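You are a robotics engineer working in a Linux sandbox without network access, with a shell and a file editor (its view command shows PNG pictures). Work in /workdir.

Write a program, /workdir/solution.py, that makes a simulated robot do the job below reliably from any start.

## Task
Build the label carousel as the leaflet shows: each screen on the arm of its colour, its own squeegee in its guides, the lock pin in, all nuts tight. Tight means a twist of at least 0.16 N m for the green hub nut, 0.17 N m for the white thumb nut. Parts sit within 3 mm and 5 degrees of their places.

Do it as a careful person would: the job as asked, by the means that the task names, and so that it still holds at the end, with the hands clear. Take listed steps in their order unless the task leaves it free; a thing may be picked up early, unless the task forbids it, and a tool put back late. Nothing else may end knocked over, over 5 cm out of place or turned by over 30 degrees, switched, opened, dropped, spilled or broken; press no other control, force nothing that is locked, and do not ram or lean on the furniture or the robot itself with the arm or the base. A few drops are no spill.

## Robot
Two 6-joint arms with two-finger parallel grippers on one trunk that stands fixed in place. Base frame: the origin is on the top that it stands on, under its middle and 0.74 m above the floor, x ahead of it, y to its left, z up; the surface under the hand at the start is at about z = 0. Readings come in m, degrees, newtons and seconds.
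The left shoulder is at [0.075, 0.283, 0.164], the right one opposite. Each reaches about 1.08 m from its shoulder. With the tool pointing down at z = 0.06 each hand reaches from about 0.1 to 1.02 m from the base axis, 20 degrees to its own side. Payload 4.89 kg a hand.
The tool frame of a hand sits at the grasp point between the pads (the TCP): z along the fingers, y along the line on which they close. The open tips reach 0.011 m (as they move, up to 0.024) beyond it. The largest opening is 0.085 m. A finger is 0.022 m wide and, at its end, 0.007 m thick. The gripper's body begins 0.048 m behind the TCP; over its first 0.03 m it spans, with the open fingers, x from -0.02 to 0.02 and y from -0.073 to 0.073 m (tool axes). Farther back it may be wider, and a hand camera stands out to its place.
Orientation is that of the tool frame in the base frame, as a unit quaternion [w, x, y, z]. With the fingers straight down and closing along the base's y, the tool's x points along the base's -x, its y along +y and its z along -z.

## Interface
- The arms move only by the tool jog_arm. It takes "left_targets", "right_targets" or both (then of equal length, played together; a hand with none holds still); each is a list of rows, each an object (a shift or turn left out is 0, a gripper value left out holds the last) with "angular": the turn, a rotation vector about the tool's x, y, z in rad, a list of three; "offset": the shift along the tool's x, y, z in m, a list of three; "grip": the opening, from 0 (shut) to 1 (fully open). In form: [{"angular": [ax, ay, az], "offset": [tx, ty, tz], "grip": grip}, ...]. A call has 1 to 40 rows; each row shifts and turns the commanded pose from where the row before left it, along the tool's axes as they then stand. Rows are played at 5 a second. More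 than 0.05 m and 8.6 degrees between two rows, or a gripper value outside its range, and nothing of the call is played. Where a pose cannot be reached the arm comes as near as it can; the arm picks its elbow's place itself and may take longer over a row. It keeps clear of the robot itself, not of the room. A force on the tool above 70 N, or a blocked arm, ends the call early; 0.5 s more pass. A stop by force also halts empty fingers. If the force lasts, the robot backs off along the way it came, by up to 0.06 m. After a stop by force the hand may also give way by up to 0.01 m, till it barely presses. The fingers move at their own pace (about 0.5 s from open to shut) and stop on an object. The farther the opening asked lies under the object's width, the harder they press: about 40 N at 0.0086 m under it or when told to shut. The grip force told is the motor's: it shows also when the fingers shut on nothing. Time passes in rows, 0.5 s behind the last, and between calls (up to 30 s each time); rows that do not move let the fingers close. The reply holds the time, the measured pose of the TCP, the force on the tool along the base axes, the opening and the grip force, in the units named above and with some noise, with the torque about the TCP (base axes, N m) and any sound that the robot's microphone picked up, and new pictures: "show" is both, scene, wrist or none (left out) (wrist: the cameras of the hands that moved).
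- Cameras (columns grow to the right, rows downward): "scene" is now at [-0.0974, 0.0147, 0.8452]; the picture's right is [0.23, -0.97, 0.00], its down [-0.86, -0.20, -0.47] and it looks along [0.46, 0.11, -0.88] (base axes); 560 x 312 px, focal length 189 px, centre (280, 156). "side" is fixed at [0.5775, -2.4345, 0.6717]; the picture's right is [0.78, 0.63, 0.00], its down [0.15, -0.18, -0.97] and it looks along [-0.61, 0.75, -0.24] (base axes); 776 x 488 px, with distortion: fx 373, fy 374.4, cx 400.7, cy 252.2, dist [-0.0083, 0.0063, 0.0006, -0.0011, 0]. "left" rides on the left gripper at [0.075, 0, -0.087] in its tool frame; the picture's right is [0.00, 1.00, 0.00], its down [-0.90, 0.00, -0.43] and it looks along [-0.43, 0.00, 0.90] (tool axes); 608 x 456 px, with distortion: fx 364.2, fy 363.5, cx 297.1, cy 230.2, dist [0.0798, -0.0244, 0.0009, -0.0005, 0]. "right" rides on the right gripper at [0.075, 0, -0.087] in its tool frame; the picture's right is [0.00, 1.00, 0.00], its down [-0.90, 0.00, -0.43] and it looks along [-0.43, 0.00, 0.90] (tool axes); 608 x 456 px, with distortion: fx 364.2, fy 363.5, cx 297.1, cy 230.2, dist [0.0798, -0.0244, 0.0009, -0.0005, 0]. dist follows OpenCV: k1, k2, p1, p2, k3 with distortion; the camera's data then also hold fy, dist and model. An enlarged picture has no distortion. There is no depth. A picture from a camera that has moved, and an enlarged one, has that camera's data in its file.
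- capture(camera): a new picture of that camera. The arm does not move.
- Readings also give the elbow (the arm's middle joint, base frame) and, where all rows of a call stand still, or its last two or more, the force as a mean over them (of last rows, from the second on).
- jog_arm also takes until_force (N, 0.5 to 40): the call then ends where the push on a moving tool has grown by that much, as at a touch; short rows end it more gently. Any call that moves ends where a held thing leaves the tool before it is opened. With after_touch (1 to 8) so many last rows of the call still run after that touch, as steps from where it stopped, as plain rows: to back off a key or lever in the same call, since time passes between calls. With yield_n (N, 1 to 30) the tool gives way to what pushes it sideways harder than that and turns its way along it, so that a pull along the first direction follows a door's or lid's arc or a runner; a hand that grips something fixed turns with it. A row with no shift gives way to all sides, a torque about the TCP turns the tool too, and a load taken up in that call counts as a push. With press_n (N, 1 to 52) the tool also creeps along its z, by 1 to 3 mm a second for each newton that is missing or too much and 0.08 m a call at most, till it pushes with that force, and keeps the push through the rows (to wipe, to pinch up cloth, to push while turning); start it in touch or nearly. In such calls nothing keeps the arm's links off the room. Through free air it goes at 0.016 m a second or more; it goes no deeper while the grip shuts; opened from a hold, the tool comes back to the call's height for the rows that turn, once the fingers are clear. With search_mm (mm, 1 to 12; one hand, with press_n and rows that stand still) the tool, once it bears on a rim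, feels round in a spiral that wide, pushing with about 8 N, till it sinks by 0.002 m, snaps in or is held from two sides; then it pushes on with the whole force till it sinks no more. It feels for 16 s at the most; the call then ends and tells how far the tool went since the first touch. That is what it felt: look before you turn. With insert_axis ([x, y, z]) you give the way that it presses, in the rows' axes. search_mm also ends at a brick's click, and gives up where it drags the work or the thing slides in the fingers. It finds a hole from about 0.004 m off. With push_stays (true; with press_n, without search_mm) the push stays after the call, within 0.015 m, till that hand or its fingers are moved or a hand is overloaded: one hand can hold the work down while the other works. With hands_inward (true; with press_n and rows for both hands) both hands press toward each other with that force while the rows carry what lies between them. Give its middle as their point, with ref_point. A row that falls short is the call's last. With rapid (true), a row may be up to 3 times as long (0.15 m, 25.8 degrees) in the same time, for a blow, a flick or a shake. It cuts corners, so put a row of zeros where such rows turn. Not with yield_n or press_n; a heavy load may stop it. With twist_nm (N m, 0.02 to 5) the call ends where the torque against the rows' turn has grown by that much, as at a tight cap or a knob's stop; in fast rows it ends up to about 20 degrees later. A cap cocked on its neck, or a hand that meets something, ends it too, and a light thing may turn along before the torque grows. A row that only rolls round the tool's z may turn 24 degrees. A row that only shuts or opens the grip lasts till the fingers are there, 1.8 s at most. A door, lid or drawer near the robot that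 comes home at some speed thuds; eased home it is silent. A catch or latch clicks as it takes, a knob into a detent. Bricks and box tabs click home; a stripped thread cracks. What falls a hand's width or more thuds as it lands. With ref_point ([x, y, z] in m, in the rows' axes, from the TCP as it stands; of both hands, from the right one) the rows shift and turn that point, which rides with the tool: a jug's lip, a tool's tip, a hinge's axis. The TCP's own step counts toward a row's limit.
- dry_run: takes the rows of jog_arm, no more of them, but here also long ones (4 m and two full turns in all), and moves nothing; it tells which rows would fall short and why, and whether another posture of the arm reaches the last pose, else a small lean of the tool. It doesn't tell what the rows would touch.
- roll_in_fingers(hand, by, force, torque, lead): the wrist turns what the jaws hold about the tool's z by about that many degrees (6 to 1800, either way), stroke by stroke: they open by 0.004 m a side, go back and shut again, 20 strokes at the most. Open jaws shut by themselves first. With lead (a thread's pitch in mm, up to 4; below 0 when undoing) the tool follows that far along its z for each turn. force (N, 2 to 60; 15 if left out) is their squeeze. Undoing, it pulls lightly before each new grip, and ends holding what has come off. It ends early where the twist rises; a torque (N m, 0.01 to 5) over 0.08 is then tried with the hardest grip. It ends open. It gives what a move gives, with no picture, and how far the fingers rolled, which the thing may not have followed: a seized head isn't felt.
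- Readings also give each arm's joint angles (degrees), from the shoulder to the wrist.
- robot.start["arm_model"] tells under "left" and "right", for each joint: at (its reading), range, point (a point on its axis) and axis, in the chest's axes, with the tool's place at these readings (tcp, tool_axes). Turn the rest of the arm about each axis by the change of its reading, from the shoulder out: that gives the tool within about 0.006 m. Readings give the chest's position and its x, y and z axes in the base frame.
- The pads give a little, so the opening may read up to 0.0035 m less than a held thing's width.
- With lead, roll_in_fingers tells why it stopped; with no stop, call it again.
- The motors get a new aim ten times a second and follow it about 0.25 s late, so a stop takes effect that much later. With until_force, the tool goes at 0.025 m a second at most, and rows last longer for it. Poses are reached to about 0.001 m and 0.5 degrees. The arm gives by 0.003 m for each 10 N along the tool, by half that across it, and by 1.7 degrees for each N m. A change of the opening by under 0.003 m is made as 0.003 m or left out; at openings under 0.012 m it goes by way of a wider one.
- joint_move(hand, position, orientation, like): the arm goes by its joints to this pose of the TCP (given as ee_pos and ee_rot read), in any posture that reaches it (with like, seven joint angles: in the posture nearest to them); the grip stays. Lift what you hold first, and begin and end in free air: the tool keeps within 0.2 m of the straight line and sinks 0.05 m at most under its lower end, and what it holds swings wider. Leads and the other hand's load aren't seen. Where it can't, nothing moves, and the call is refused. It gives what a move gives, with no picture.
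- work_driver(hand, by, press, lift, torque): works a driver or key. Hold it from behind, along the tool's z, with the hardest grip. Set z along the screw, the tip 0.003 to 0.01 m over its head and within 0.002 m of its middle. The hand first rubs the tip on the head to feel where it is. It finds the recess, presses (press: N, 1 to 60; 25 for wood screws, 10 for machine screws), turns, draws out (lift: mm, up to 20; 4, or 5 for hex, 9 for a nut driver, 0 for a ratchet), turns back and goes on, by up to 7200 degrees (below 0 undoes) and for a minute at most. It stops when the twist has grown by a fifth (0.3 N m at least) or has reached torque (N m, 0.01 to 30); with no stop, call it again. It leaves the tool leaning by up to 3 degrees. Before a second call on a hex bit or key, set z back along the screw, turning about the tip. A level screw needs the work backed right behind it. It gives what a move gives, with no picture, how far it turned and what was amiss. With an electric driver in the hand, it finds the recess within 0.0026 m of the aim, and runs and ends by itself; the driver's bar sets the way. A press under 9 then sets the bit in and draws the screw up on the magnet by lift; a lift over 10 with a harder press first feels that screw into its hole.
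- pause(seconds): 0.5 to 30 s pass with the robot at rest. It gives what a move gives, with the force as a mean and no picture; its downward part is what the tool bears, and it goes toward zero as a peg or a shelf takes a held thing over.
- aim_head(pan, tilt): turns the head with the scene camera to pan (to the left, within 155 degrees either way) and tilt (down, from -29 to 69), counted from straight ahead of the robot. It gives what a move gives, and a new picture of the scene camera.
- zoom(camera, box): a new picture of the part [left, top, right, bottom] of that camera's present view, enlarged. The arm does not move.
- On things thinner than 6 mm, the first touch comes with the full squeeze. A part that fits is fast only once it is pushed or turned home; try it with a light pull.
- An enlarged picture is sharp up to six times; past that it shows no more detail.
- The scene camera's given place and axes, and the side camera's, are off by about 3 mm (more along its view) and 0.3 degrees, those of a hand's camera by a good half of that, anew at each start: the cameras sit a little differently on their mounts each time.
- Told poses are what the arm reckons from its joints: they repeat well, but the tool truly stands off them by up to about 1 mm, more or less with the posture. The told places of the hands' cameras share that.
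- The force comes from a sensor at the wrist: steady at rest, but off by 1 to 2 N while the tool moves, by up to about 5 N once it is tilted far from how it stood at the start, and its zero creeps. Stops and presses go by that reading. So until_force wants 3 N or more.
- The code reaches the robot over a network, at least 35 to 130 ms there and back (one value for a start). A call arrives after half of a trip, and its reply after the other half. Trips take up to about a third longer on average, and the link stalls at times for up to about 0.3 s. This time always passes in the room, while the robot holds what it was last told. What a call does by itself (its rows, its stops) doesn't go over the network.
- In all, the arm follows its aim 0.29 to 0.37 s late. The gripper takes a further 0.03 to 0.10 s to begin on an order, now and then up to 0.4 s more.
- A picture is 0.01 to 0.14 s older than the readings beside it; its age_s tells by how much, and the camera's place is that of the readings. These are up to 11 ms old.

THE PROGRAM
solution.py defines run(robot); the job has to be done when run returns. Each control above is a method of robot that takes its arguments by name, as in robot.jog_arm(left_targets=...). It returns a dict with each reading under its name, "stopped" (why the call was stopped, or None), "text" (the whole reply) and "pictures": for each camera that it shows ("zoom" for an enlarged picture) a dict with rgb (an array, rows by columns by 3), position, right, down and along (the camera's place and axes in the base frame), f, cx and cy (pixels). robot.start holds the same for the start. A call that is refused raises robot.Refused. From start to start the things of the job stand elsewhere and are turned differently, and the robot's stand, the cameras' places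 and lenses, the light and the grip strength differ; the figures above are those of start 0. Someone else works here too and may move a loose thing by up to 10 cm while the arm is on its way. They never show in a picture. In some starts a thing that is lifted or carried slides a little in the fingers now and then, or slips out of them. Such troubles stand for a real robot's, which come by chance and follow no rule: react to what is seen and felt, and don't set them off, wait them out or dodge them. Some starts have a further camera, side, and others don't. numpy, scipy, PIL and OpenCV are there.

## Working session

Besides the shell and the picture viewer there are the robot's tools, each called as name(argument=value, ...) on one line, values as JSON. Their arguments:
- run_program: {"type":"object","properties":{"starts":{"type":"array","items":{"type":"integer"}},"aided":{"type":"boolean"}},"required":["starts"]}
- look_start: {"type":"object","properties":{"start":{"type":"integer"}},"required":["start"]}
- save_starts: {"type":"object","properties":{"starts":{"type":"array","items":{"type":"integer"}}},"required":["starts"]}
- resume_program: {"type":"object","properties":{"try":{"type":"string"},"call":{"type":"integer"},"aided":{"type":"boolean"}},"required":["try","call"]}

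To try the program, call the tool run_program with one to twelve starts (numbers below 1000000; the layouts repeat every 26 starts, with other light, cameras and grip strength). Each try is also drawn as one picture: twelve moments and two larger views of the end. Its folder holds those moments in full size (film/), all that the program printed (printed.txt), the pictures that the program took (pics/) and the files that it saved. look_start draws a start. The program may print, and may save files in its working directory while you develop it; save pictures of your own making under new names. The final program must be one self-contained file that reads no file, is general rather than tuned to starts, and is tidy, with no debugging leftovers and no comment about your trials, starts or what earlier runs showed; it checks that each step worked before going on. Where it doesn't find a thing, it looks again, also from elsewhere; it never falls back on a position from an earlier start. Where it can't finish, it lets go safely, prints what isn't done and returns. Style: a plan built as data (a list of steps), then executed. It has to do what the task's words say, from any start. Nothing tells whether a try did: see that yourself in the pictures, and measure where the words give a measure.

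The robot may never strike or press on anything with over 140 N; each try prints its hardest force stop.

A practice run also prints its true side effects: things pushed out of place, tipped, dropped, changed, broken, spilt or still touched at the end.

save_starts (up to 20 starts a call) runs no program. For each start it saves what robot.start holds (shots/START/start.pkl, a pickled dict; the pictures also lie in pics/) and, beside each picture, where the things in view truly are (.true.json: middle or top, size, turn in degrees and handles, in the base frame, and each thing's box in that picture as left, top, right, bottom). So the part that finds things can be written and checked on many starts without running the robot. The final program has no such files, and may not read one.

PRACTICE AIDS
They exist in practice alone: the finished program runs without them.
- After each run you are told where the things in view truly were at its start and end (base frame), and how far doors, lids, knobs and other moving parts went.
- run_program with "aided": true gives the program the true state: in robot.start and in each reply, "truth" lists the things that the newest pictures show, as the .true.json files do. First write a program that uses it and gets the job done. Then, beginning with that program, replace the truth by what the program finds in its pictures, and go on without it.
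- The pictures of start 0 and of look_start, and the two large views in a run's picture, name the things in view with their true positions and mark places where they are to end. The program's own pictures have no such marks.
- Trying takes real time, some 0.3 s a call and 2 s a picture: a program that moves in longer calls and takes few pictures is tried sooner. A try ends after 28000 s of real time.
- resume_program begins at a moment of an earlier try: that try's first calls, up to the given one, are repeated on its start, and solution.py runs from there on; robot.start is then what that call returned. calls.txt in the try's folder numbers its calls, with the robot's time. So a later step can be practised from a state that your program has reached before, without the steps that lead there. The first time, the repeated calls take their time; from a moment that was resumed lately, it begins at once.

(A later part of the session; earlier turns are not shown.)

```bash
cd /workdir; cat src/00_head.py src/10_shapes.py src/15_kit.py
```

```text
"""Build the label carousel from its kit with two arms and their hand cameras.

Parts are described as a few boxes and cylinders.  The same description serves to
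find them in pictures, to measure them by their edges, and to plan moves round them.
The job itself is the list PLAN near the end of the file.
"""
import itertools
from collections import Counter, namedtuple
from copy import copy
from dataclasses import dataclass

import cv2
import numpy as np
from scipy import fft, ndimage
from scipy.spatial.transform import Rotation

MM = 1e-3
DEG = np.pi / 180
UP = np.array([0.0, 0.0, 1.0])


class Trouble(Exception):
    """A step did not go as it should; it may be tried again."""


# ---------------------------------------------------------------- poses (4 x 4 matrices)

def shift(x=0.0, y=0.0, z=0.0):
    pose = np.eye(4)
    pose[:3, 3] = x, y, z
    return pose


def turn(axis, angle):
    """Rotation about the x, y or z axis."""
    i, j = {"x": (1, 2), "y": (2, 0), "z": (0, 1)}[axis]
    pose = np.eye(4)
    pose[i, i] = pose[j, j] = np.cos(angle)
    pose[j, i] = np.sin(angle)
    pose[i, j] = -pose[j, i]
    return pose


def flat(x, y, yaw=0.0, z=0.0):
    """Pose of something that stands level."""
    return shift(x, y, z) @ turn("z", yaw)


def twist(six):
    """Pose from a shift and a rotation vector."""
    pose = shift(*six[:3])
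    pose[:3, :3] = Rotation.from_rotvec(six[3:]).as_matrix()
    return pose


def untwist(pose):
    return np.r_[pose[:3, 3], Rotation.from_matrix(pose[:3, :3]).as_rotvec()]


def inverse(pose):
    back = np.eye(4)
    back[:3, :3] = pose[:3, :3].T
    back[:3, 3] = -pose[:3, :3].T @ pose[:3, 3]
    return back


def apply(pose, points):
    return np.asarray(points) @ pose[:3, :3].T + pose[:3, 3]


def yaw_of(pose):
    return np.arctan2(pose[1, 0], pose[0, 0])


def lean_of(pose):
    """Angle between a pose's z axis and the vertical, upward."""
    return np.arccos(np.clip(pose[2, 2], -1, 1))


def wrap(angle):
    return (angle + np.pi) % (2 * np.pi) - np.pi


def norm(vectors):
    return np.sqrt((np.asarray(vectors) ** 2).sum(-1))


def unit(vectors):
    return vectors / np.maximum(norm(vectors), 1e-12)[..., None]


def raised(pose, height):
    return shift(z=height) @ pose


def apart(a, b):
    """Level distance between two poses."""
    return float(norm(a[:2, 3] - b[:2, 3]))


# ---------------------------------------------------------------- shapes

Solid = namedtuple("Solid", "round centre half colour trust")


def box(x0, x1, y0, y1, z0, z1, colour=None, trust=1.0):
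    """A box, in mm.  One without height is a mark on a face; trust weighs its edges."""
    low, high = np.array([x0, y0, z0]) * MM, np.array([x1, y1, z1]) * MM
    return Solid(False, (low + high) / 2, np.abs(high - low) / 2, colour, trust)


def disc(x, y, radius, z0, z1, colour=None, trust=1.0):
    """An upright cylinder, in mm.  One without height is a mark or the mouth of a hole."""
    centre = np.array([x, y, (z0 + z1) / 2]) * MM
    return Solid(True, centre, np.array([radius, radius, (z1 - z0) / 2]) * MM, colour, trust)


def quarter_turned(solid, quarters):
    """The solid after so many quarter turns about the z axis."""
    rotation = turn("z", quarters * np.pi / 2)[:3, :3].round()
    return solid._replace(centre=rotation @ solid.centre, half=np.abs(rotation @ solid.half))


def rim(solid, height, spacing):
    """Points, tangents and outward normals round a solid at one height."""
    if solid.round:
        count = max(20, int(2 * np.pi * solid.half[0] / spacing))
        angle = (np.arange(count) + 0.5) * 2 * np.pi / count
        out = np.c_[np.cos(angle), np.sin(angle), np.zeros(count)]
        points = out * solid.half[0]
    else:
        points, out = [], []
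        for i, sign in itertools.product((0, 1), (-1, 1)):
            count = max(2, int(2 * solid.half[1 - i] / spacing))
            side = np.zeros((count, 3))
            side[:, 1 - i] = ((np.arange(count) + 0.5) / count * 2 - 1) * solid.half[1 - i]
            side[:, i] = sign * solid.half[i]
            points.append(side)
            out.append(np.tile(np.eye(3)[i] * sign, (count, 1)))
        points, out = np.vstack(points), np.vstack(out)
    return points + [*solid.centre[:2], height], np.cross(UP, out), out


class Shape:
    """A rigid thing made of solids, in its own frame."""

    def __init__(self, solids, spacing=1.5 * MM):
        self.solids, self.spacing = solids, spacing
        self.bodies = [s for s in solids if s.half[2] > 0]
        self.centres = np.array([s.centre for s in self.bodies])
        self.halves = np.array([s.half for s in self.bodies])
        self.rounds = np.array([s.round for s in self.bodies])
        self.low = (self.centres - self.halves).min(0)
        self.high = (self.centres + self.halves).max(0)
        self.middle = (self.low + self.high) / 2
        self.radius = float(norm(self.high - self.middle))
        self.corners = np.array(list(itertools.product(*zip(self.low, self.high))))

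    def distances(self, points):
        """Signed distance from each point to each body."""
        d = np.abs(points[..., None, :] - self.centres)
        radial = np.hypot(d[..., 0], d[..., 1]) - self.halves[:, 0]
        d -= self.halves
        d[..., 0] = np.where(self.rounds, radial, d[..., 0])
        d[..., 1] = np.where(self.rounds, -1.0, d[..., 1])
        return norm(np.maximum(d, 0)) + np.minimum(d.max(-1), 0)

    def distance(self, points):
        return self.distances(points).min(-1)

    def hides(self, eye, points, slack=0.3 * MM):
        """Which points lie behind or inside a body, seen from the eye."""
        start = eye - self.centres
        way = (points - eye)[:, None, :] + 1e-12
        half = self.halves - slack
        a, b = (-half - start) / way, (half - start) / way
        near, far = np.minimum(a, b), np.maximum(a, b)
        speed = (way[..., :2] ** 2).sum(-1)
        closest = -(way[..., :2] * start[:, :2]).sum(-1) / speed
        inside = closest ** 2 - ((start[:, :2] ** 2).sum(-1) - half[:, 0] ** 2) / speed
        chord = np.where(inside > 0, np.sqrt(np.abs(inside)), -1.0)
        enter = np.where(self.rounds, closest - chord, near[..., :2].max(-1))
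        leave = np.where(self.rounds, closest + chord, far[..., :2].min(-1))
        enter, leave = np.maximum(enter, near[..., 2]), np.minimum(leave, far[..., 2])
        return ((enter < leave) & (enter < 1) & (leave > 0)).any(-1)

    def edges(self, eye):
        """Rows of point, tangent, trust and solid number for the edges seen from the eye."""
        rows = []
        for number, s in enumerate(self.solids):
            if s.trust == 0:
                continue
            bottom, top = s.centre[2] - s.half[2], s.centre[2] + s.half[2]
            lines = [(*rim(s, top, self.spacing), s.trust)]
            if top > bottom:
                lines.append((*rim(s, bottom, self.spacing), s.trust * 0.3))
                lines += [(*line, s.trust * 0.7) for line in self._uprights(s, eye, bottom, top)]
            for points, tangents, out, trust in lines:
                free = ~self._buried(s, points + 0.3 * MM * (out - UP))
                rows.append(np.c_[points, tangents, np.tile([trust, number], (len(points), 1))][free])
        rows = np.vstack(rows)
        return rows[~self.hides(eye, rows[:, :3])]

    def _uprights(self, solid, eye, bottom, top):
        """The vertical edges of a box, or the outline of a cylinder's wall."""
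        if solid.round:
            toward = eye[:2] - solid.centre[:2]
            if norm(toward) < 1.5 * solid.half[0]:
                return
            bearing, spread = np.arctan2(*toward[::-1]), np.arccos(solid.half[0] / norm(toward))
            outs = [(np.cos(bearing + s), np.sin(bearing + s), 0) for s in (-spread, spread)]
        else:
            outs = [(x, y, 0) for x in (-1, 1) for y in (-1, 1)]
        count = max(2, int((top - bottom) / self.spacing))
        heights = bottom + (np.arange(count) + 0.5) / count * (top - bottom)
        for out in np.array(outs):
            foot = solid.centre * [1, 1, 0] + out * solid.half
            yield foot + heights[:, None] * UP, np.tile(UP, (count, 1)), out

    def _buried(self, solid, points):
        """Which points lie in another body of the solid's colour, so that no edge shows."""
        alike = np.array([b is not solid and b.colour == solid.colour for b in self.bodies])
        if solid.half[2] == 0 or not alike.any():
            return np.zeros(len(points), bool)
        return self.distances(points)[:, alike].min(-1) < 0


# ---------------------------------------------------------------- the kit

# A place for the pads: its point on the resting part, the lowest the tips may go and the width (in mm),
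# the hand's heading and its leans from the vertical (in degrees), and how much it is disliked.
Grip = namedtuple("Grip", "x y floor width heading leans cost", defaults=(0, (0, 12, 24, 36), 0.0))
# A way to lie on the bench: the part's pose over a level frame, the height at which it is
# searched for, how many turns look the same (0: all) and where it can be gripped.
Rest = namedtuple("Rest", "pose level symmetry grips")
Kind = namedtuple("Kind", "shape symmetry rests")


def upright(solids, level, symmetry, grips, spacing=1.5):
    return Kind(Shape(solids, spacing * MM), symmetry, [Rest(np.eye(4), level * MM, symmetry, grips)])


def washer(radius, colour):
    solids = [disc(0, 0, radius, 0, 8, colour), disc(0, 0, 6.4, 8, 8)]
    return upright(solids, 8, 0, [Grip(0, 0, 1.5, 2 * radius, 0, (0, 12, 24))], spacing=1)


def knurled_nut(radius, neck, insert, bore, colour):
    solids = [disc(0, 0, neck, 0, 5, colour, 0.3), disc(0, 0, radius - 0.3, 5, 14.1, colour, 0.3),
              disc(0, 0, insert, 15, 15, "brass", 2), disc(0, 0, bore, 15, 15, "dark", 2)]
    return upright(solids, 15, 0, [Grip(0, 0, 4.5, 2 * radius, 0)], spacing=1)


def screen(colour):
    """A screen, with its origin where the spindle will be."""
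    solids = [box(31, 78, -12, 12, 0, 16, colour), box(78, 178, -42, 42, 0, 16, "wood"),
              disc(40, 0, 3.35, 16, 16, trust=2), disc(60, 0, 3.35, 16, 16, trust=2),
              box(87, 169, -33, 33, 16, 16)]
    solids += [box(x - 1.5, x + 1.5, side * 22, side * 33, 16, 27, trust=0.3)
               for x in (153.2, 167.8) for side in (-1, 1)]
    grips = [Grip(x, 0, 3, 24, 0, cost=cost) for x, cost in ((63, 0), (55, 0.2), (46, 0.5))]
    return upright(solids, 16, 1, grips, spacing=2)


def squeegee(colour):
    solids = [box(-5, 5, -31.5, 31.5, 10, 54, colour), box(-2.5, 2.5, -31.5, 31.5, 0, 10, trust=0)]
    return upright(solids, 54, 2, [Grip(0, 0, 38, 10, 90)])


COLOURS = ("yellow", "red", "blue", "black")  # the rotor's arms, a quarter turn apart
LOCK = 25.5  # x and y of the lock pin's hole, in the rotor and in the base

BASE = upright(
    [box(-50, 172, -50, 50, 0, 9, "slate", 0.4), box(98, 158, -13, 13, 9, 45.5, "slate", 0.4),
     disc(0, 0, 15, 9, 46, "slate"), disc(0, 0, 6, 46, 79.5), disc(0, 0, 4, 79.5, 93, trust=0.5),
     disc(0, 0, 3, 94.5, 94.5), disc(LOCK, LOCK, 7, 9, 53, "slate"), disc(LOCK, LOCK, 3.4, 53, 53, trust=2),
     disc(108, 0, 3, 45.5, 53), disc(148, 0, 3, 45.5, 53)],
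    9, 1, [Grip(110, 0, 20, 26, 0)], spacing=2)
ROTOR = upright(
    [disc(0, 0, 48, 0, 8, "metal", 0.4), disc(0, 0, 12, 8, 20, "metal"), disc(0, 0, 6.25, 20, 20, trust=2),
     disc(LOCK, LOCK, 3.45, 8, 8, "dark", 2)]
    + [quarter_turned(solid, k) for k, colour in enumerate(COLOURS) for solid in (
        box(30, 77, -15, 15, 0, 8, "metal"), box(15, 30, -9, 9, 8, 8, colour), box(66, 75, -13, 13, 8, 8, colour),
        disc(40, 0, 3, 8, 24, trust=0.4), disc(60, 0, 3, 8, 33, trust=0.4))],
    8, 1, [Grip(0, 0, 9.5, 23, 22.5 + 45 * k, (0, 12, 24)) for k in range(4)], spacing=2)
PLATEN = upright([box(-40, 40, -28, 28, 0, 12, "white"), disc(-20, 0, 3.5, 12, 12, trust=2),
                  disc(20, 0, 3.5, 12, 12, trust=2)], 12, 2, [Grip(0, 0, 2, 56, 0)])
PIN = Kind(Shape([disc(0, 0, 7, 0, 16, "orange", 0.5), disc(0, 0, 7, 0, 0, trust=1.5), disc(0, 0, 6, 16, 17, trust=0.5),
                  disc(0, 0, 3, -17, 0, trust=0.6), disc(0, 0, 1.9, -19, -17, trust=0), disc(0, 0, 1.9, -19, -19)], MM), 0,
           [Rest(shift(z=7 * MM) @ turn("y", -np.pi / 2), 7 * MM, 1, [Grip(-12, 0, 1.5, 14, 0, (0, 24, 45, 54))])])
KINDS = {"base": BASE, "rotor": ROTOR, "platen": PLATEN, "lock pin": PIN,
         "bearing ring": washer(16, "brass"), "collar": washer(13, "white"),
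         "hub nut": knurled_nut(17, 9, 6.4, 4.25, "green"), "thumb nut": knurled_nut(12, 8, 5.4, 3.25, "white"),
         **{f"{colour} screen": screen(colour) for colour in COLOURS},
         **{f"{colour} squeegee": squeegee(colour) for colour in COLOURS}}

# The work place, in the frame of the squeegee rack, which is screwed to the bench.
SLOTS = (-51, -17, 17, 51)
RACK = upright([box(x - 5, x + 5, -31.5, 31.5, 28, 60, colour)
                for x, colour in zip(SLOTS, ("red", "black", "yellow", "blue"))], 60, 1, [])
BENCH = (-557 * MM, 290 * MM), (-200 * MM, 600 * MM)  # x and y range in which parts can lie
MAT = (-430 * MM, 90 * MM), (-60 * MM, 540 * MM)  # and in which they may be laid down
TABLE = Shape([box(-1500, 1500, -1500, 1500, -100, 0)])
CLUTTER = Shape([box(-1500, 1500, -1500, 1500, -100, 40)])  # loose parts anywhere stay below this
WALLS = Shape([box(-1500, 500, 617, 900, -100, 1500), box(303, 600, -1500, 900, -100, 1500),
               box(-305, -205, 596, 620, 400, 505)])  # left wall, front wall, light switch
FIXTURES = [Shape([solid]) for solid in (
    box(-72, 72, -36, 36, 0, 28),  # the rack
    box(-126, -74, 374, 398, 0, 18),  # the pin's stand
    box(-161, -7, -198, -55, 0, 30),  # the neighbouring kit: tubes, starters, feet, box
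    box(-220, -166, -600, -192, 0, 60), box(-274, -250, -600, -178, 0, 28), box(-145, 45, -750, -218, 0, 60))]
LEAFLET = Shape([box(152 * k / 10, 192, -210, 210, 0, 26.5 * (k + 1)) for k in range(10)])
LEAFLETS = flat(94 * MM, 279 * MM), flat(94 * MM, -376 * MM)
```

```bash
cd /workdir; cat src/20_arm.py src/30_vision.py
```

```text
# ---------------------------------------------------------------- the arms' geometry

UPPER_ARM, FOREARM, SHOULDER_SIDE, WRIST_SIDE, WRIST_OUT, TOOL = 0.425, 0.392, 0.138, 0.134, 0.1, 0.242
FULL_OPENING = 0.085
LINK_RADII = np.array([0.06, 0.052, 0.058, 0.042, 0.042, 0.042, 0.04])
LINK_BALLS = [(link, t) for link, count in enumerate((5, 15, 5, 15, 6, 6, 7)) for t in np.linspace(0, 1, count)]
ROBOT_FRAME = Shape([disc(60, side * 420, radius, 0, top) for side in (-1, 1) for radius, top in ((76, 30), (62, 232))]
                    + [box(-200, 72, -30, 30, 0, 95), disc(15, 0, 45, 0, 60),
                       box(-230, -105, -40, 40, 0, 900), box(-190, -50, -70, 70, 770, 910)])  # feet, mast, head
POINTING_DOWN = turn("y", np.pi)
CAMERA = shift(0.075, 0, -0.087) @ turn("y", -25.5 * DEG) @ turn("z", np.pi / 2)  # in the tool's frame


def tip_reach(opening):
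    """How far the finger tips reach beyond the TCP; they swing forward as they shut."""
    return np.sqrt(0.0575 ** 2 - (opening / 2 - 0.0055) ** 2) - 0.0333


def finger_shape(opening):
    """The fingers as they block the hand camera's view, in the tool's frame."""
    w, tip = opening / 2 / MM, tip_reach(opening) / MM
    return Shape([box(-x, x, side * (w + y0), side * (w + y1), tip - z0, tip - z1) for side in (-1, 1)
                  for x, y0, y1, z0, z1 in ((12.2, -1.2, 8.5, 39, -1.2), (9, 7, 15, 45, 5), (16, -1, 35, 60, 38))])


def hand_balls(opening):
    """Rows of centre, radius and wanted clearance that cover the hand, in the tool's frame."""
    w, tip = opening / 2 / MM, tip_reach(opening) / MM
    half = [(x, w + 3.5, tip - z, 3.7, 0.6) for x in (-7.5, -2.5, 2.5, 7.5) for z in (4, 9, 15, 21, 27, 33)]
    half += [(x, w + y, tip, 0, 0.6) for x in (-11, 0, 11) for y in (0, 7)]
    half += [(x, w + 10, tip - z, 3.8, 1) for x in (-4, 4) for z in range(10, 41, 6)]
    half += [(x, w + y, tip - 49, 9, 3) for x in (-6, 6) for y in (7, 16, 25)]
    half += [(x, w + 25 + t * (36 - w), tip - 49 - t * (tip + 30), 13, 4) for x in (-7, 7) for t in (0.3, 0.65, 1)]
    half += [(0, 20, -68, 22, 4), (0, 30, -88, 22, 4), (-43, 8, -91, 17, 4), (-43, 8, -110, 17, 4)]
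    rows = half + [(x, -y, z, r, c) for x, y, z, r, c in half]
    rows += [(0, 0, -118, 42, 4), (0, 0, -145, 40, 4), (52, 0, -115, 10, 4), (82, 0, -99, 24, 4)]
    return np.array(rows) * MM


def load_balls(shape, pose):
    """The same for a thing that is held at the given pose in the tool's frame."""
    points = [rim(s, s.centre[2] + sign * s.half[2], 15 * MM)[0][::2 if s.round else 1]
              for s in shape.bodies if s.half.max() > 5 * MM for sign in (-1, 1)]
    points = apply(pose, np.vstack(points))
    points = points[::len(points) // 120 + 1]
    return np.c_[points, np.tile([0, -0.5 * MM], (len(points), 1))]


def segment_distances(points, ends):
    """Distances (poses, points, segments) from points (poses, points, 3) to (poses, segments, 2, 3)."""
    start, way = ends[:, None, :, 0], (ends[:, :, 1] - ends[:, :, 0])[:, None]
    offset = points[:, :, None] - start
    t = np.clip((offset * way).sum(-1) / (way * way).sum(-1), 0, 1)
    return norm(offset - t[..., None] * way)


class Chain:
    """Kinematics of one arm, elbow up and wrist outward.  The right arm mirrors the left."""

    def __init__(self, model, chest):
        foot = np.add(model["point"][0], chest)
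        self.mirror = np.array([1.0, np.sign(foot[1]), 1.0])
        self.foot = foot * self.mirror
        self.low, self.high = np.delete(model["range"], 2, axis=0).T * DEG + [[4 * DEG], [-4 * DEG]]
        self.low[[2, 4]] = 14 * DEG, 20 * DEG  # keep away from the stretched elbow and wrist
        self.high[4] = 160 * DEG

    @staticmethod
    def _plane(heading):
        c, s, zero = np.cos(heading), np.sin(heading), np.zeros_like(heading)
        return np.stack([c, s, zero], -1), np.stack([-s, c, zero], -1)

    def forward(self, joints):
        """The links' end points (n, 7, 2, 3) and the tool's poses (n, 4, 4)."""
        q = np.atleast_2d(joints).T[..., None]
        out, side = self._plane(-q[0, :, 0])
        upper, fore, pitch = (np.sin(a) * out + np.cos(a) * UP for a in (q[1], q[1] + q[2], q[1] + q[2] - q[3]))
        ahead = np.cross(side, pitch)
        shoulder = self.foot - SHOULDER_SIDE * side
        elbow = shoulder + UPPER_ARM * upper
        bend = elbow + 0.131 * side
        wrist = bend + FOREARM * fore
        knuckle = wrist - 0.127 * side
        centre = knuckle + WRIST_OUT * ahead
        z = -np.sin(q[4]) * pitch - np.cos(q[4]) * side
        x = -np.cos(q[5]) * ahead + np.sin(q[5]) * np.cross(z, ahead)
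        links = np.stack([self.foot - 0.04 * side, shoulder - 0.02 * side, shoulder, elbow,
                          elbow - 0.015 * side, bend - 0.01 * side, bend, wrist, wrist + 0.02 * side, knuckle,
                          knuckle - 0.015 * ahead, centre, centre - 0.02 * z, centre + 0.09 * z], 1)
        tools = np.tile(np.eye(4), (len(z), 1, 1))
        x, z = x * self.mirror, z * self.mirror
        tools[:, :3] = np.stack([x, np.cross(z, x), z, centre * self.mirror + TOOL * z], -1)
        return (links * self.mirror).reshape(-1, 7, 2, 3), tools

    def solve(self, tools):
        """Joint angles (n, 6) for tool poses; not a number where there are none."""
        tools = np.reshape(tools, (-1, 4, 4))
        x, z = tools[:, :3, 0] * self.mirror, tools[:, :3, 2] * self.mirror
        centre = tools[:, :3, 3] * self.mirror - TOOL * z - self.foot
        with np.errstate(invalid="ignore"):
            heading = np.arctan2(centre[:, 1], centre[:, 0]) + np.arcsin(WRIST_SIDE / norm(centre[:, :2]))
            out, side = self._plane(heading)
            pitch = np.arctan2(-(z * out).sum(1), -z[:, 2])
            ahead = np.cos(pitch)[:, None] * out - np.sin(pitch)[:, None] * UP
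            wrist = centre - WRIST_OUT * ahead
            r, h = (wrist * out).sum(1), wrist[:, 2]
            elbow = np.arccos((r * r + h * h - UPPER_ARM ** 2 - FOREARM ** 2) / (2 * UPPER_ARM * FOREARM))
            lift = np.arctan2(r, h) - np.arctan2(FOREARM * np.sin(elbow), UPPER_ARM + FOREARM * np.cos(elbow))
            swing = np.arccos(-(z * side).sum(1))
        roll = np.arctan2((np.cross(ahead, x) * z).sum(1), -(ahead * x).sum(1))
        return np.c_[-wrap(heading), lift, elbow, lift + elbow - pitch, swing, roll]

    def allows(self, joints):
        """Which postures lie within the joints' ranges, with the wrist well ahead of the foot."""
        q = np.atleast_2d(joints)
        ahead = (UPPER_ARM * np.sin(q[:, 1]) + FOREARM * np.sin(q[:, 1] + q[:, 2])
                 + WRIST_OUT * np.cos(q[:, 1] + q[:, 2] - q[:, 3]))
        return ((q >= self.low) & (q <= self.high)).all(1) & (ahead > 0.06)


# ---------------------------------------------------------------- clearance and paths

PLENTY = 0.04  # clearance beyond which nothing is measured
LINK_CLEARANCE = 8 * MM


class Space:
    """Where one arm can go, with a given hand, among (shape, pose) obstacles and the other arm."""

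    def __init__(self, chain, hand, obstacles, other_arm):
        self.chain, self.hand, self.other_arm = chain, hand, other_arm
        self.obstacles = [(shape, inverse(pose), apply(pose, shape.middle), apply(pose, shape.corners)[:, 2].max())
                          for shape, pose in obstacles]
        self.link, self.along = (np.array(column) for column in zip(*LINK_BALLS))
        self.radii = np.r_[LINK_RADII[self.link] + LINK_CLEARANCE, hand[:, 3] + hand[:, 4]]

    def clearance(self, joints, berth=0.0):
        """Clearance to spare in each posture; the hand keeps a further berth from everything."""
        joints = np.atleast_2d(joints)
        spare = np.full(len(joints), -1.0)
        allowed = np.flatnonzero(self.chain.allows(joints))
        for first in range(0, len(allowed), 100):
            batch = allowed[first:first + 100]
            spare[batch] = self._clearance(joints[batch], berth)
        return spare

    def _clearance(self, joints, berth):
        links, tools = self.chain.forward(joints)
        t = self.along[:, None]
        points = np.concatenate([links[:, self.link, 0] * (1 - t) + links[:, self.link, 1] * t,
                                 self.hand[:, :3] @ tools[:, :3, :3].transpose(0, 2, 1) + tools[:, None, :3, 3]], 1)
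        link = np.r_[self.link, np.full(len(self.hand), 7)]
        radii = self.radii + berth * (link == 7)
        spare = np.full(points.shape[:2], PLENTY)
        lowest = points[..., 2] - radii - PLENTY
        for shape, back, middle, top in self.obstacles:
            rows, columns = np.nonzero((lowest < top) & ((link > 1) | (shape is not ROBOT_FRAME)))
            near = norm(points[rows, columns] - middle) < shape.radius + radii[columns] + PLENTY
            rows, columns = rows[near], columns[near]
            gaps = shape.distance(apply(back, points[rows, columns])) - radii[columns]
            spare[rows, columns] = np.minimum(spare[rows, columns], gaps)
        ends, thickness = self.other_arm
        for first, others, sizes in ((0, ends[None], thickness + LINK_CLEARANCE), (5, links[:, :2], LINK_RADII[:2]),
                                     (7, links[:, 3:4], LINK_RADII[3:4])):
            chosen = link >= first
            gaps = (segment_distances(points[:, chosen], others) - sizes).min(-1) - self.radii[chosen]
            spare[:, chosen] = np.minimum(spare[:, chosen], gaps - 6 * MM * (link[chosen] == 7))
        return spare.min(1)

    def line_clearance(self, starts, ends, count):
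        """Least clearance along straight moves of the tool that do not turn it."""
        starts, ends = np.reshape(starts, (-1, 4, 4)), np.reshape(ends, (-1, 4, 4))
        first = self.chain.solve(starts)
        spare = self.clearance(first)
        for t in np.linspace(1, 0, count, endpoint=False):
            alive = spare > -PLENTY
            if alive.any():
                joints = self.chain.solve(starts[alive] * (1 - t) + ends[alive] * t)
                smooth = np.abs(joints - first[alive]).max(1) < 70 * DEG
                spare[alive] = np.minimum(spare[alive], np.where(smooth, self.clearance(joints), -1))
        return spare

    def passable(self, a, b, berth):
        """Whether the joints can go straight from a to b."""
        count = int(np.abs((b - a) * [1, 1, 1, 0.6, 0.6, 0.3]).max() / (1.5 * DEG)) + 2
        between = np.linspace(a, b, count)
        return all((self.clearance(part, berth) > 0).all() for part in (between[2::5], between))

    def path(self, start, goal, berth=10 * MM):
        """Postures that lead from start to goal by straight moves of the joints, or None."""
        if self.passable(start, goal, berth):
            return [start, goal]
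        random = np.random.default_rng(0)
        trees = [[(start, None)], [(goal, None)]]
        low = np.maximum(np.minimum(start, goal) - 50 * DEG, self.chain.low)
        high = np.minimum(np.maximum(start, goal) + 50 * DEG, self.chain.high)
        for attempt in range(400):
            here, there = trees[attempt % 2], trees[1 - attempt % 2]
            aim = random.uniform(low, high)
            if not self._grow(here, aim, berth, 1):
                continue
            if self._grow(there, here[-1][0], berth, 20) and np.allclose(there[-1][0], here[-1][0]):
                return self._shorten(self._branch(trees[0])[::-1] + self._branch(trees[1])[1:], berth)
        return None

    def _grow(self, tree, aim, berth, strides):
        """Extend a search tree from its nearest node toward aim; tell whether it grew."""
        node, size = int(np.argmin([norm(q - aim) for q, _ in tree])), len(tree)
        for _ in range(strides):
            q = tree[node][0]
            further = q + (aim - q) * min(1.0, 30 * DEG / max(norm(aim - q), 1e-9))
            if not self.passable(q, further, berth):
                break
            tree.append((further, node))
            node = len(tree) - 1
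            if np.allclose(further, aim):
                break
        return len(tree) > size

    @staticmethod
    def _branch(tree):
        postures, node = [], len(tree) - 1
        while node is not None:
            posture, node = tree[node]
            postures.append(posture)
        return postures

    def _shorten(self, postures, berth):
        kept, i = [postures[0]], 0
        while i < len(postures) - 1:
            i = next(j for j in range(len(postures) - 1, i, -1)
                     if j == i + 1 or self.passable(postures[i], postures[j], berth))
            kept.append(postures[i])
        return kept


# ---------------------------------------------------------------- measuring by edges

class View:
    """A picture without distortion and the pose of the camera that took it."""

    def __init__(self, picture, mount=np.eye(4)):
        self.rgb, self.f = picture["rgb"], picture["f"]
        self.centre = np.array([picture["cx"], picture["cy"]], float)
        self.size = np.array(self.rgb.shape[1::-1])
        self.told = shift(*picture["position"])
        axes = np.c_[picture["right"], picture["down"], picture["along"]]
        self.told[:3, :3] = Rotation.from_matrix(axes).as_matrix()
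        self.pose = self.told @ mount
        self.tone = cv2.GaussianBlur(np.sqrt(self.rgb.astype(np.float32) / 255 + 0.02), (0, 0), 0.8)
        self.blockers = []

    @property
    def eye(self):
        return self.pose[:3, 3]

    def project(self, points):
        """Pixels and depths of points."""
        local = apply(inverse(self.pose), points)
        depth = np.maximum(local[..., 2], 1e-3)
        return local[..., :2] / depth[..., None] * self.f + self.centre, depth

    def sample(self, image, pixels):
        pixels = pixels.astype(np.float32)
        return cv2.remap(image, pixels[..., 0], pixels[..., 1], cv2.INTER_LINEAR,
                         borderMode=cv2.BORDER_REPLICATE)

    def sees(self, points, others=(), border=4):
        """Which points are in the picture and hidden by none of the (shape, pose) others."""
        pixels, _ = self.project(points)
        seen = ((pixels > border) & (pixels < self.size - 1 - border)).all(-1)
        for shape, pose in (*self.blockers, *others):
            if seen.any():
                back = inverse(pose)
                seen[seen] = ~shape.hides(apply(back, self.eye), apply(back, points[seen]))
        return seen


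Matches = namedtuple("Matches", "points normals gaps weights trust numbers pixel")


def match_edges(view, shape, pose, reach, others=()):
    """Look across each visible edge of the shape, up to reach, for the edge in the picture.

    Each match says how far (gaps) a model point is from the found edge, along a normal.
    """
    rows = shape.edges(apply(inverse(pose), view.eye))
    points, tangents = apply(pose, rows[:, :3]), rows[:, 3:6] @ pose[:3, :3].T
    rays = unit(points - view.eye)
    normals = np.cross(rays, tangents)
    keep = (norm(normals) > 0.25) & view.sees(points, others)
    if keep.sum() < 8:
        return None
    rows, points, normals, rays = rows[keep], points[keep], unit(normals[keep]), rays[keep]
    pixel = float(np.median(view.project(points)[1])) / view.f
    step = max(0.5 * pixel, reach / 25)
    count = int(np.ceil(max(reach, 2 * pixel) / step))
    across = np.arange(-count - 2, count + 3) * step
    along = np.cross(normals, rays) * max(pixel, 0.25 * MM)
    profile = sum(view.sample(view.tone, view.project(
        (points + k * along)[:, None] + across[:, None] * normals[:, None])[0]) for k in (-1, 0, 1)) / 3
    slope = norm(profile[:, 2:] - profile[:, :-2]) * pixel / (2 * step)
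    left, middle, right = slope[:, :-2], slope[:, 1:-1], slope[:, 2:]
    places = across[2:-2]
    merit = np.where((middle >= left) & (middle > right), np.sqrt(middle), 0)
    best = (merit * np.exp(-(places / (count * step)) ** 2)).argmax(1)
    left, middle, right, merit = (a[np.arange(len(best)), best] for a in (left, middle, right, merit))
    bend = np.minimum(left - 2 * middle + right, -1e-9)
    gaps = places[best] + step * np.clip(0.5 * (left - right) / bend, -0.5, 0.5)
    weights = np.clip((merit ** 2 - 0.004) / 0.016, 0, 1)
    return Matches(points, normals, gaps, weights, rows[:, 6], rows[:, 7].astype(int), pixel)


def inliers(matches, width):
    """Robust weights: one for a match that fits, zero beyond the width."""
    width = max(width, 1.5 * matches.pixel)
    return matches.weights * np.clip(1 - (matches.gaps / width) ** 2, 0, 1) ** 2


def leverage(matches, frame):
    """How the gaps close under a small twist of the given frame."""
    arms = np.cross(matches.points - frame[:3, 3], matches.normals)
    return np.c_[matches.normals @ frame[:3, :3], arms @ frame[:3, :3]]


Fit = namedtuple("Fit", "pose score count")
STANDING = np.array([10 * MM, 10 * MM, 0.3 * MM, 0.15 * DEG, 0.15 * DEG, 15 * DEG])  # how far a pose may be off


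def narrowing(reach):
    """Search widths for the rounds of a fit."""
    return np.geomspace(reach, 0.5 * MM, 8)


def add_evidence(normal, matches, jacobian, reach):
    """Add a picture's matches to the normal equations, kept as one wide matrix."""
    weights = inliers(matches, 1.5 * reach) * matches.trust / max(0.7 * MM, 2 * matches.pixel) ** 2
    normal += (jacobian * weights[:, None]).T @ np.c_[jacobian, matches.gaps]


def agreement(views, shape, pose, others=()):
    """The share of the shape's visible edges that the pictures confirm, and how many those are."""
    found = [m for m in (match_edges(view, shape, pose, MM, others) for view in views) if m]
    confirmed = sum(inliers(m, max(0.8 * MM, 2 * m.pixel)) @ m.trust for m in found)
    return Fit(pose, confirmed / sum(m.trust.sum() for m in found) if found else 0.0, confirmed)


def fit(views, shape, pose, reach, spread=STANDING, frame=None, others=()):
    """Move a shape until its edges meet those in the pictures; it may twist by about spread in the frame."""
    frame = shift(*apply(pose, shape.middle)) if frame is None else frame
    within, moved = inverse(frame) @ pose, np.zeros(6)
    for width in narrowing(reach):
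        normal = np.c_[np.diag(spread ** -2), -moved * spread ** -2]
        for view in views:
            matches = match_edges(view, shape, frame @ twist(moved) @ within, width, others)
            if matches:
                add_evidence(normal, matches, leverage(matches, frame @ twist(moved)), width)
        moved += np.linalg.solve(normal[:, :6], normal[:, 6])
    return agreement(views, shape, frame @ twist(moved) @ within, others)


def best_fit(views, shape, pose, spread=STANDING, frame=None, others=()):
    """Fit a shape from its supposed pose and, while the match is poor, from poses round that."""
    frame = shift(*apply(pose, shape.middle)) if frame is None else frame
    best = fit(views, shape, pose, 2.5 * MM, spread, frame, others)
    steps = np.r_[[4 * MM] * 3, [min(3.5 * MM / shape.radius, 12 * DEG)] * 3]
    for times, axis in itertools.product((1, -1, 2, -2, 3, -3), range(6)):
        if best.score > 0.8:
            break
        if abs(times) * steps[axis] < 2.5 * spread[axis]:
            start = frame @ twist(np.eye(6)[axis] * times * steps) @ inverse(frame) @ pose
            found = fit(views, shape, start, 2.5 * MM, spread, frame, others)
            if found.score > best.score + 0.02 and found.count > best.count:
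                best = found
    return best


def calibrate(views, shape, pose, guess):
    """From views of one standing thing, find how the camera truly sits on its mount."""
    spread, moved = np.r_[[2 * MM] * 3, [0.25 * DEG] * 3, STANDING], np.r_[guess, np.zeros(10)]
    for width in np.repeat(narrowing(3 * MM), 2):
        normal = np.c_[np.diag(spread ** -2), -moved * spread ** -2]
        frame = pose @ twist(moved[6:])
        for view in views:
            view.pose = view.told @ twist(moved[:6])
            matches = match_edges(view, shape, frame, width)
            if matches:
                add_evidence(normal, matches, np.c_[-leverage(matches, view.pose), leverage(matches, frame)], width)
        moved += np.linalg.solve(normal[:, :12], normal[:, 12])
    return twist(moved[:6]), agreement(views, shape, pose @ twist(moved[6:]))
```

```bash
cd /workdir; cat src/35_find.py src/40_hands.py
```

```text
# ---------------------------------------------------------------- finding things

def edge_field(view, corner, size, cell, level):
    """The picture laid on a level plane, as edge directions (doubled angles) of about unit strength."""
    plane = np.array([[cell, 0, corner[0]], [0, cell, corner[1]], [0, 0, level], [0, 0, 1]])
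    lens = np.array([[view.f, 0, view.centre[0]], [0, view.f, view.centre[1]], [0, 0, 1]])
    warp = lens @ (inverse(view.pose) @ plane)[:3]
    pixel = (view.eye[2] - level) / view.f
    tone = cv2.GaussianBlur(view.tone, (0, 0), max(0.3, 0.5 * cell / pixel))
    laid = cv2.warpPerspective(tone, warp, size, flags=cv2.INTER_LINEAR | cv2.WARP_INVERSE_MAP,
                               borderValue=(np.nan,) * 3)
    slope = np.nan_to_num(cv2.Sobel(laid, -1, 1, 0, scale=1 / 8) + 1j * cv2.Sobel(laid, -1, 0, 1, scale=1 / 8))
    return ((slope ** 2).sum(-1) / ((np.abs(slope) ** 2).sum(-1) + 0.02 ** 2)).astype(np.complex64)


def candidates(view, shape, rest, low, high, count):
    """Level frames between low and high under which the resting shape's outline shows best."""
    rows = shape.edges(apply(inverse(rest.pose), 50 * UP))
    points, tangents = apply(rest.pose, rows[:, :3]), rows[:, 3:6] @ rest.pose[:3, :3].T
    keep = np.abs(points[:, 2] - rest.level) < 7.5 * MM
    middle = complex(*apply(rest.pose, shape.middle)[:2])
    places = points[keep, :2] @ [1, 1j] - middle
    normals = -(tangents[keep, :2] @ [1, 1j]) ** 2 * np.sqrt(rows[keep, 6])
    extent = np.abs(places).max()
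    cell = np.clip(extent / 16, 0.9 * MM, 2.6 * MM)
    corner = low - extent
    size = [fft.next_fast_len(int(length / cell) + 2) for length in high - low + 2 * extent]
    spectrum = fft.fft2(edge_field(view, corner, size, cell, rest.level))
    turns = int(2 * np.pi * extent / (1.7 * cell) / rest.symmetry) if rest.symmetry else 1
    peaks = []
    for yaw in np.arange(turns) * 2 * np.pi / turns / max(rest.symmetry, 1):
        turned = places * np.exp(1j * yaw) / cell
        template = np.zeros(size[::-1], np.complex64)
        np.add.at(template, (np.rint(turned.imag).astype(int), np.rint(turned.real).astype(int)),
                  normals * np.exp(2j * yaw) / np.abs(normals).sum())
        scores = np.ascontiguousarray(fft.ifft2(spectrum * fft.fft2(template).conj()).real)
        ys, xs = np.nonzero((scores > 0.2) & (scores == cv2.dilate(scores, np.ones((7, 7)))))
        peaks += [(scores[y, x], complex(*corner) + complex(x, y) * cell, yaw) for y, x in zip(ys, xs)]
    best = []
    for _, place, yaw in sorted(peaks, key=lambda peak: -peak[0]):
        inside = low[0] <= place.real <= high[0] and low[1] <= place.imag <= high[1]
        if inside and all(abs(place - other) > 0.5 * extent or abs(wrap(yaw - turned)) > 40 * DEG
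                          for other, turned in best):
            best.append((place, yaw))
            if len(best) == count:
                break
    return [flat(place.real, place.imag, yaw) @ shift(-middle.real, -middle.imag) for place, yaw in best]


def colours_seen(view, shape, pose, others=()):
    """Each colour that the shape should show, with the logarithms of what the picture has there."""
    grid = np.array(list(itertools.product(np.linspace(-0.9, 0.9, 11), np.linspace(-0.9, 0.9, 11), [1])))
    samples = {}
    for number, solid in enumerate(shape.solids):
        if solid.colour:
            points = solid.centre + solid.half * (grid[norm(grid[:, :2]) < 0.92] if solid.round else grid)
            for later in shape.solids[number + 1:]:
                gap = np.abs(points - later.centre)[:, :2] / (later.half[:2] + 0.4 * MM)
                points = points[(norm(gap) if later.round else gap.max(1)) > 1]
            points = apply(pose, points)
            points = points[view.sees(points, others)]
            if len(points) > 3:
                samples.setdefault(solid.colour, []).append(view.sample(view.rgb, view.project(points[None])[0])[0])
    return {colour: np.log(np.median(np.vstack(found), 0) + 8.0) for colour, found in samples.items()}


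# For each colour: log(red / green), log(blue / green) and log(brightness), then how far each may be off.
PALETTE = {"white": (0.02, -0.1, 5.2, 0.15, 0.18, 0.5), "metal": (0.02, -0.16, 4.6, 0.15, 0.2, 0.6),
           "slate": (-0.03, -0.04, 4.3, 0.15, 0.22, 0.6), "black": (0.03, -0.1, 3.65, 0.17, 0.22, 0.5),
           "yellow": (0.19, -1.3, 4.55, 0.16, 0.7, 0.5), "red": (0.95, -0.2, 4.1, 0.4, 0.25, 0.5),
           "blue": (-0.37, 0.42, 4.25, 0.25, 0.27, 0.5), "green": (-0.55, -0.5, 4.1, 0.3, 0.3, 0.5),
           "orange": (0.53, -0.8, 4.3, 0.2, 0.5, 0.5), "wood": (0.2, -0.42, 4.7, 0.15, 0.22, 0.5),
           "brass": (0.22, -0.95, 4.3, 0.2, 0.65, 1.0), "dark": (0.2, -0.5, 3.2, 0.6, 0.9, 1.1)}


def colour_error(view, shape, pose, others=()):
    """How unlike the shape's colours the picture is, whatever the light; up to 1 is a match."""
    seen = colours_seen(view, shape, pose, others)
    if shape.solids[0].colour not in seen:
        return np.inf
    red, green, blue = np.array(list(seen.values())).T
    expected = np.array([PALETTE[colour] for colour in seen])
    errors = np.c_[red - green, blue - green, (red + green + blue) / 3] - expected[:, :3]
    errors[:, 2] -= np.average(errors[:, 2], weights=expected[:, 5] ** -2)
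    return float(np.abs(errors / expected[:, 3:]).max())


# ---------------------------------------------------------------- driving an arm

STRIDE, SWING = 0.04, 7.5 * DEG  # the most that the tool moves and turns in a row


def line(start, goal, stride=STRIDE):
    """Poses, a row apart, on the straight way from start to goal."""
    way, rotation = goal[:3, 3] - start[:3, 3], untwist(inverse(start) @ goal)[3:]
    count = int(max(norm(way) / stride, norm(rotation) / (SWING * min(1.0, stride / (10 * MM))))) + 1
    return [shift(*t * way) @ start @ twist(np.r_[0, 0, 0, t * rotation]) for t in np.arange(1, count + 1) / count]


class Arm:
    """One arm with its hand and its camera."""

    def __init__(self, robot, side):
        self.robot, self.side = robot, side
        self.chain = Chain(robot.start["arm_model"][side], robot.start["chest position"])
        self.blank = View(robot.start["pictures"][side])
        self.mount = None  # the camera's true pose in its told one, once that is measured
        self.load, self.load_pose = None, None  # the part in the hand, and its pose in the tool's frame
        self.width = None  # of the load, between the pads
        self._read(robot.start)

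    def _read(self, reply):
        w, x, y, z = reply[f"{self.side}_ee_rot"]
        self.pose = shift(*reply[f"{self.side}_ee_pos"])
        self.pose[:3, :3] = Rotation.from_quat([x, y, z, w]).as_matrix()
        self.joints = np.delete(reply[f"{self.side}_joint angles"], 2) * DEG
        self.opening = min(reply[f"{self.side}_opening"], FULL_OPENING)
        self.force, self.moment = (np.array(reply[f"{self.side}_{name}"]) for name in ("ft_force", "moment"))
        return reply

    def jog(self, rows, **options):
        """Play rows; tell why they were stopped, if they were."""
        for first in range(0, len(rows), 40):
            reply = self._read(self.robot.jog_arm(**{f"{self.side}_targets": rows[first:first + 40]}, **options))
            if reply["stopped"]:
                return reply["stopped"]
        return None

    def follow(self, poses, **options):
        """Move through poses and come to rest."""
        steps = [untwist(inverse(a) @ b).tolist() for a, b in zip([self.pose, *poses], poses)]
        return self.jog([{"offset": s[:3], "angular": s[3:]} for s in steps] + [{}, {}], **options)

    def reach(self, poses):
        """Follow poses through free air, and make sure of having arrived."""
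        stopped = self.follow(poses)
        if not stopped and 3 * MM < norm(self.pose[:3, 3] - poses[-1][:3, 3]) < 20 * MM:  # it had been bearing a load
            stopped = self.follow(line(self.pose, poses[-1]))
        miss = untwist(inverse(self.pose) @ poses[-1])
        if stopped or norm(miss[:3]) > 6 * MM or norm(miss[3:]) > 3 * DEG:
            raise Trouble(f"the {self.side} arm did not get where it was sent ({stopped or 'out of reach'})")

    def glide(self, goal, stride=STRIDE):
        self.reach(line(self.pose, goal, stride))

    def settle(self, goal, stride=15 * MM):
        """Glide to a pose and make up for what is left over."""
        self.glide(goal, stride)
        if norm(self.pose[:3, 3] - goal[:3, 3]) > 0.45 * MM:
            self.glide(goal)

    def feel(self, goal, stride, force):
        """Go toward a pose until something pushes back; tell whether it did."""
        return self.follow(line(self.pose, goal, stride), until_force=force) is not None

    def press(self, force, rows, **options):
        """Push straight down for so many rows."""
        self.jog([{}] * rows, press_n=force, insert_axis=(-UP @ self.pose[:3, :3]).tolist(), **options)

    def grip(self, opening):
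        self.jog([{"grip": float(np.clip(opening / FULL_OPENING, 0, 1))}])

    def rest(self, seconds=0.5):
        self._read(self.robot.pause(seconds=seconds))

    def spin(self, angle, pitch=0.0, **options):
        """Turn the hand about its axis, along a thread of the given pitch."""
        count = int(abs(angle) / (23 * DEG)) + 1
        row = {"angular": [0, 0, angle / count], "offset": [0, 0, pitch * angle / count / (2 * np.pi)]}
        return self.jog([row] * count + [{}], **options)

    def roll(self, angle, **options):
        return self._read(self.robot.roll_in_fingers(hand=self.side, by=angle, **options))

    def sweep(self, postures):
        """Tool poses, a row apart, along straight moves of the joints; they pause at each corner."""
        poses = []
        for a, b in zip(postures, postures[1:]):
            tools = self.chain.forward(np.linspace(a, b, 400))[1]
            shifts, turns = (norm(np.diff(part, axis=0).reshape(399, -1)) for part in (tools[:, :3, 3], tools[:, :3, :3]))
            progress = np.cumsum(np.maximum(shifts / STRIDE, turns / np.sqrt(2) / SWING))
            marks = np.linspace(0, progress[-1], int(progress[-1]) + 2)[1:-1]
            poses += [*tools[np.searchsorted(progress, marks)], tools[-1], tools[-1]]
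        return poses

    def foresee(self, pose):
        """A view without a picture, as the camera would have it with the tool at this pose."""
        view = copy(self.blank)
        view.pose, view.blockers = pose @ CAMERA, [(finger_shape(self.opening), pose)]
        if self.load:
            view.blockers.append((self.load.shape, pose @ self.load_pose))
        return view

    def look(self, points=None):
        """A picture from the hand's camera: all of it, or enlarged round the given points."""
        size = self.blank.size
        low, high = np.zeros(2), size
        if points is not None:
            pixels = self.foresee(self.pose).project(points)[0]
            low, high = np.clip(pixels.min(0) - 12, 0, size), np.clip(pixels.max(0) + 12, 0, size)
            span = size * max(((high - low) / size).max(), 1 / 5)
            low = np.clip((low + high - span) / 2, 0, size - span)
            high = low + span
        reply = self.robot.zoom(camera=self.side, box=[int(edge) for edge in (*low, *high)])
        view = View(reply["pictures"]["zoom"], np.eye(4) if self.mount is None else self.mount)
        view.blockers = [(finger_shape(self.opening), self.pose)]
        return view
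```

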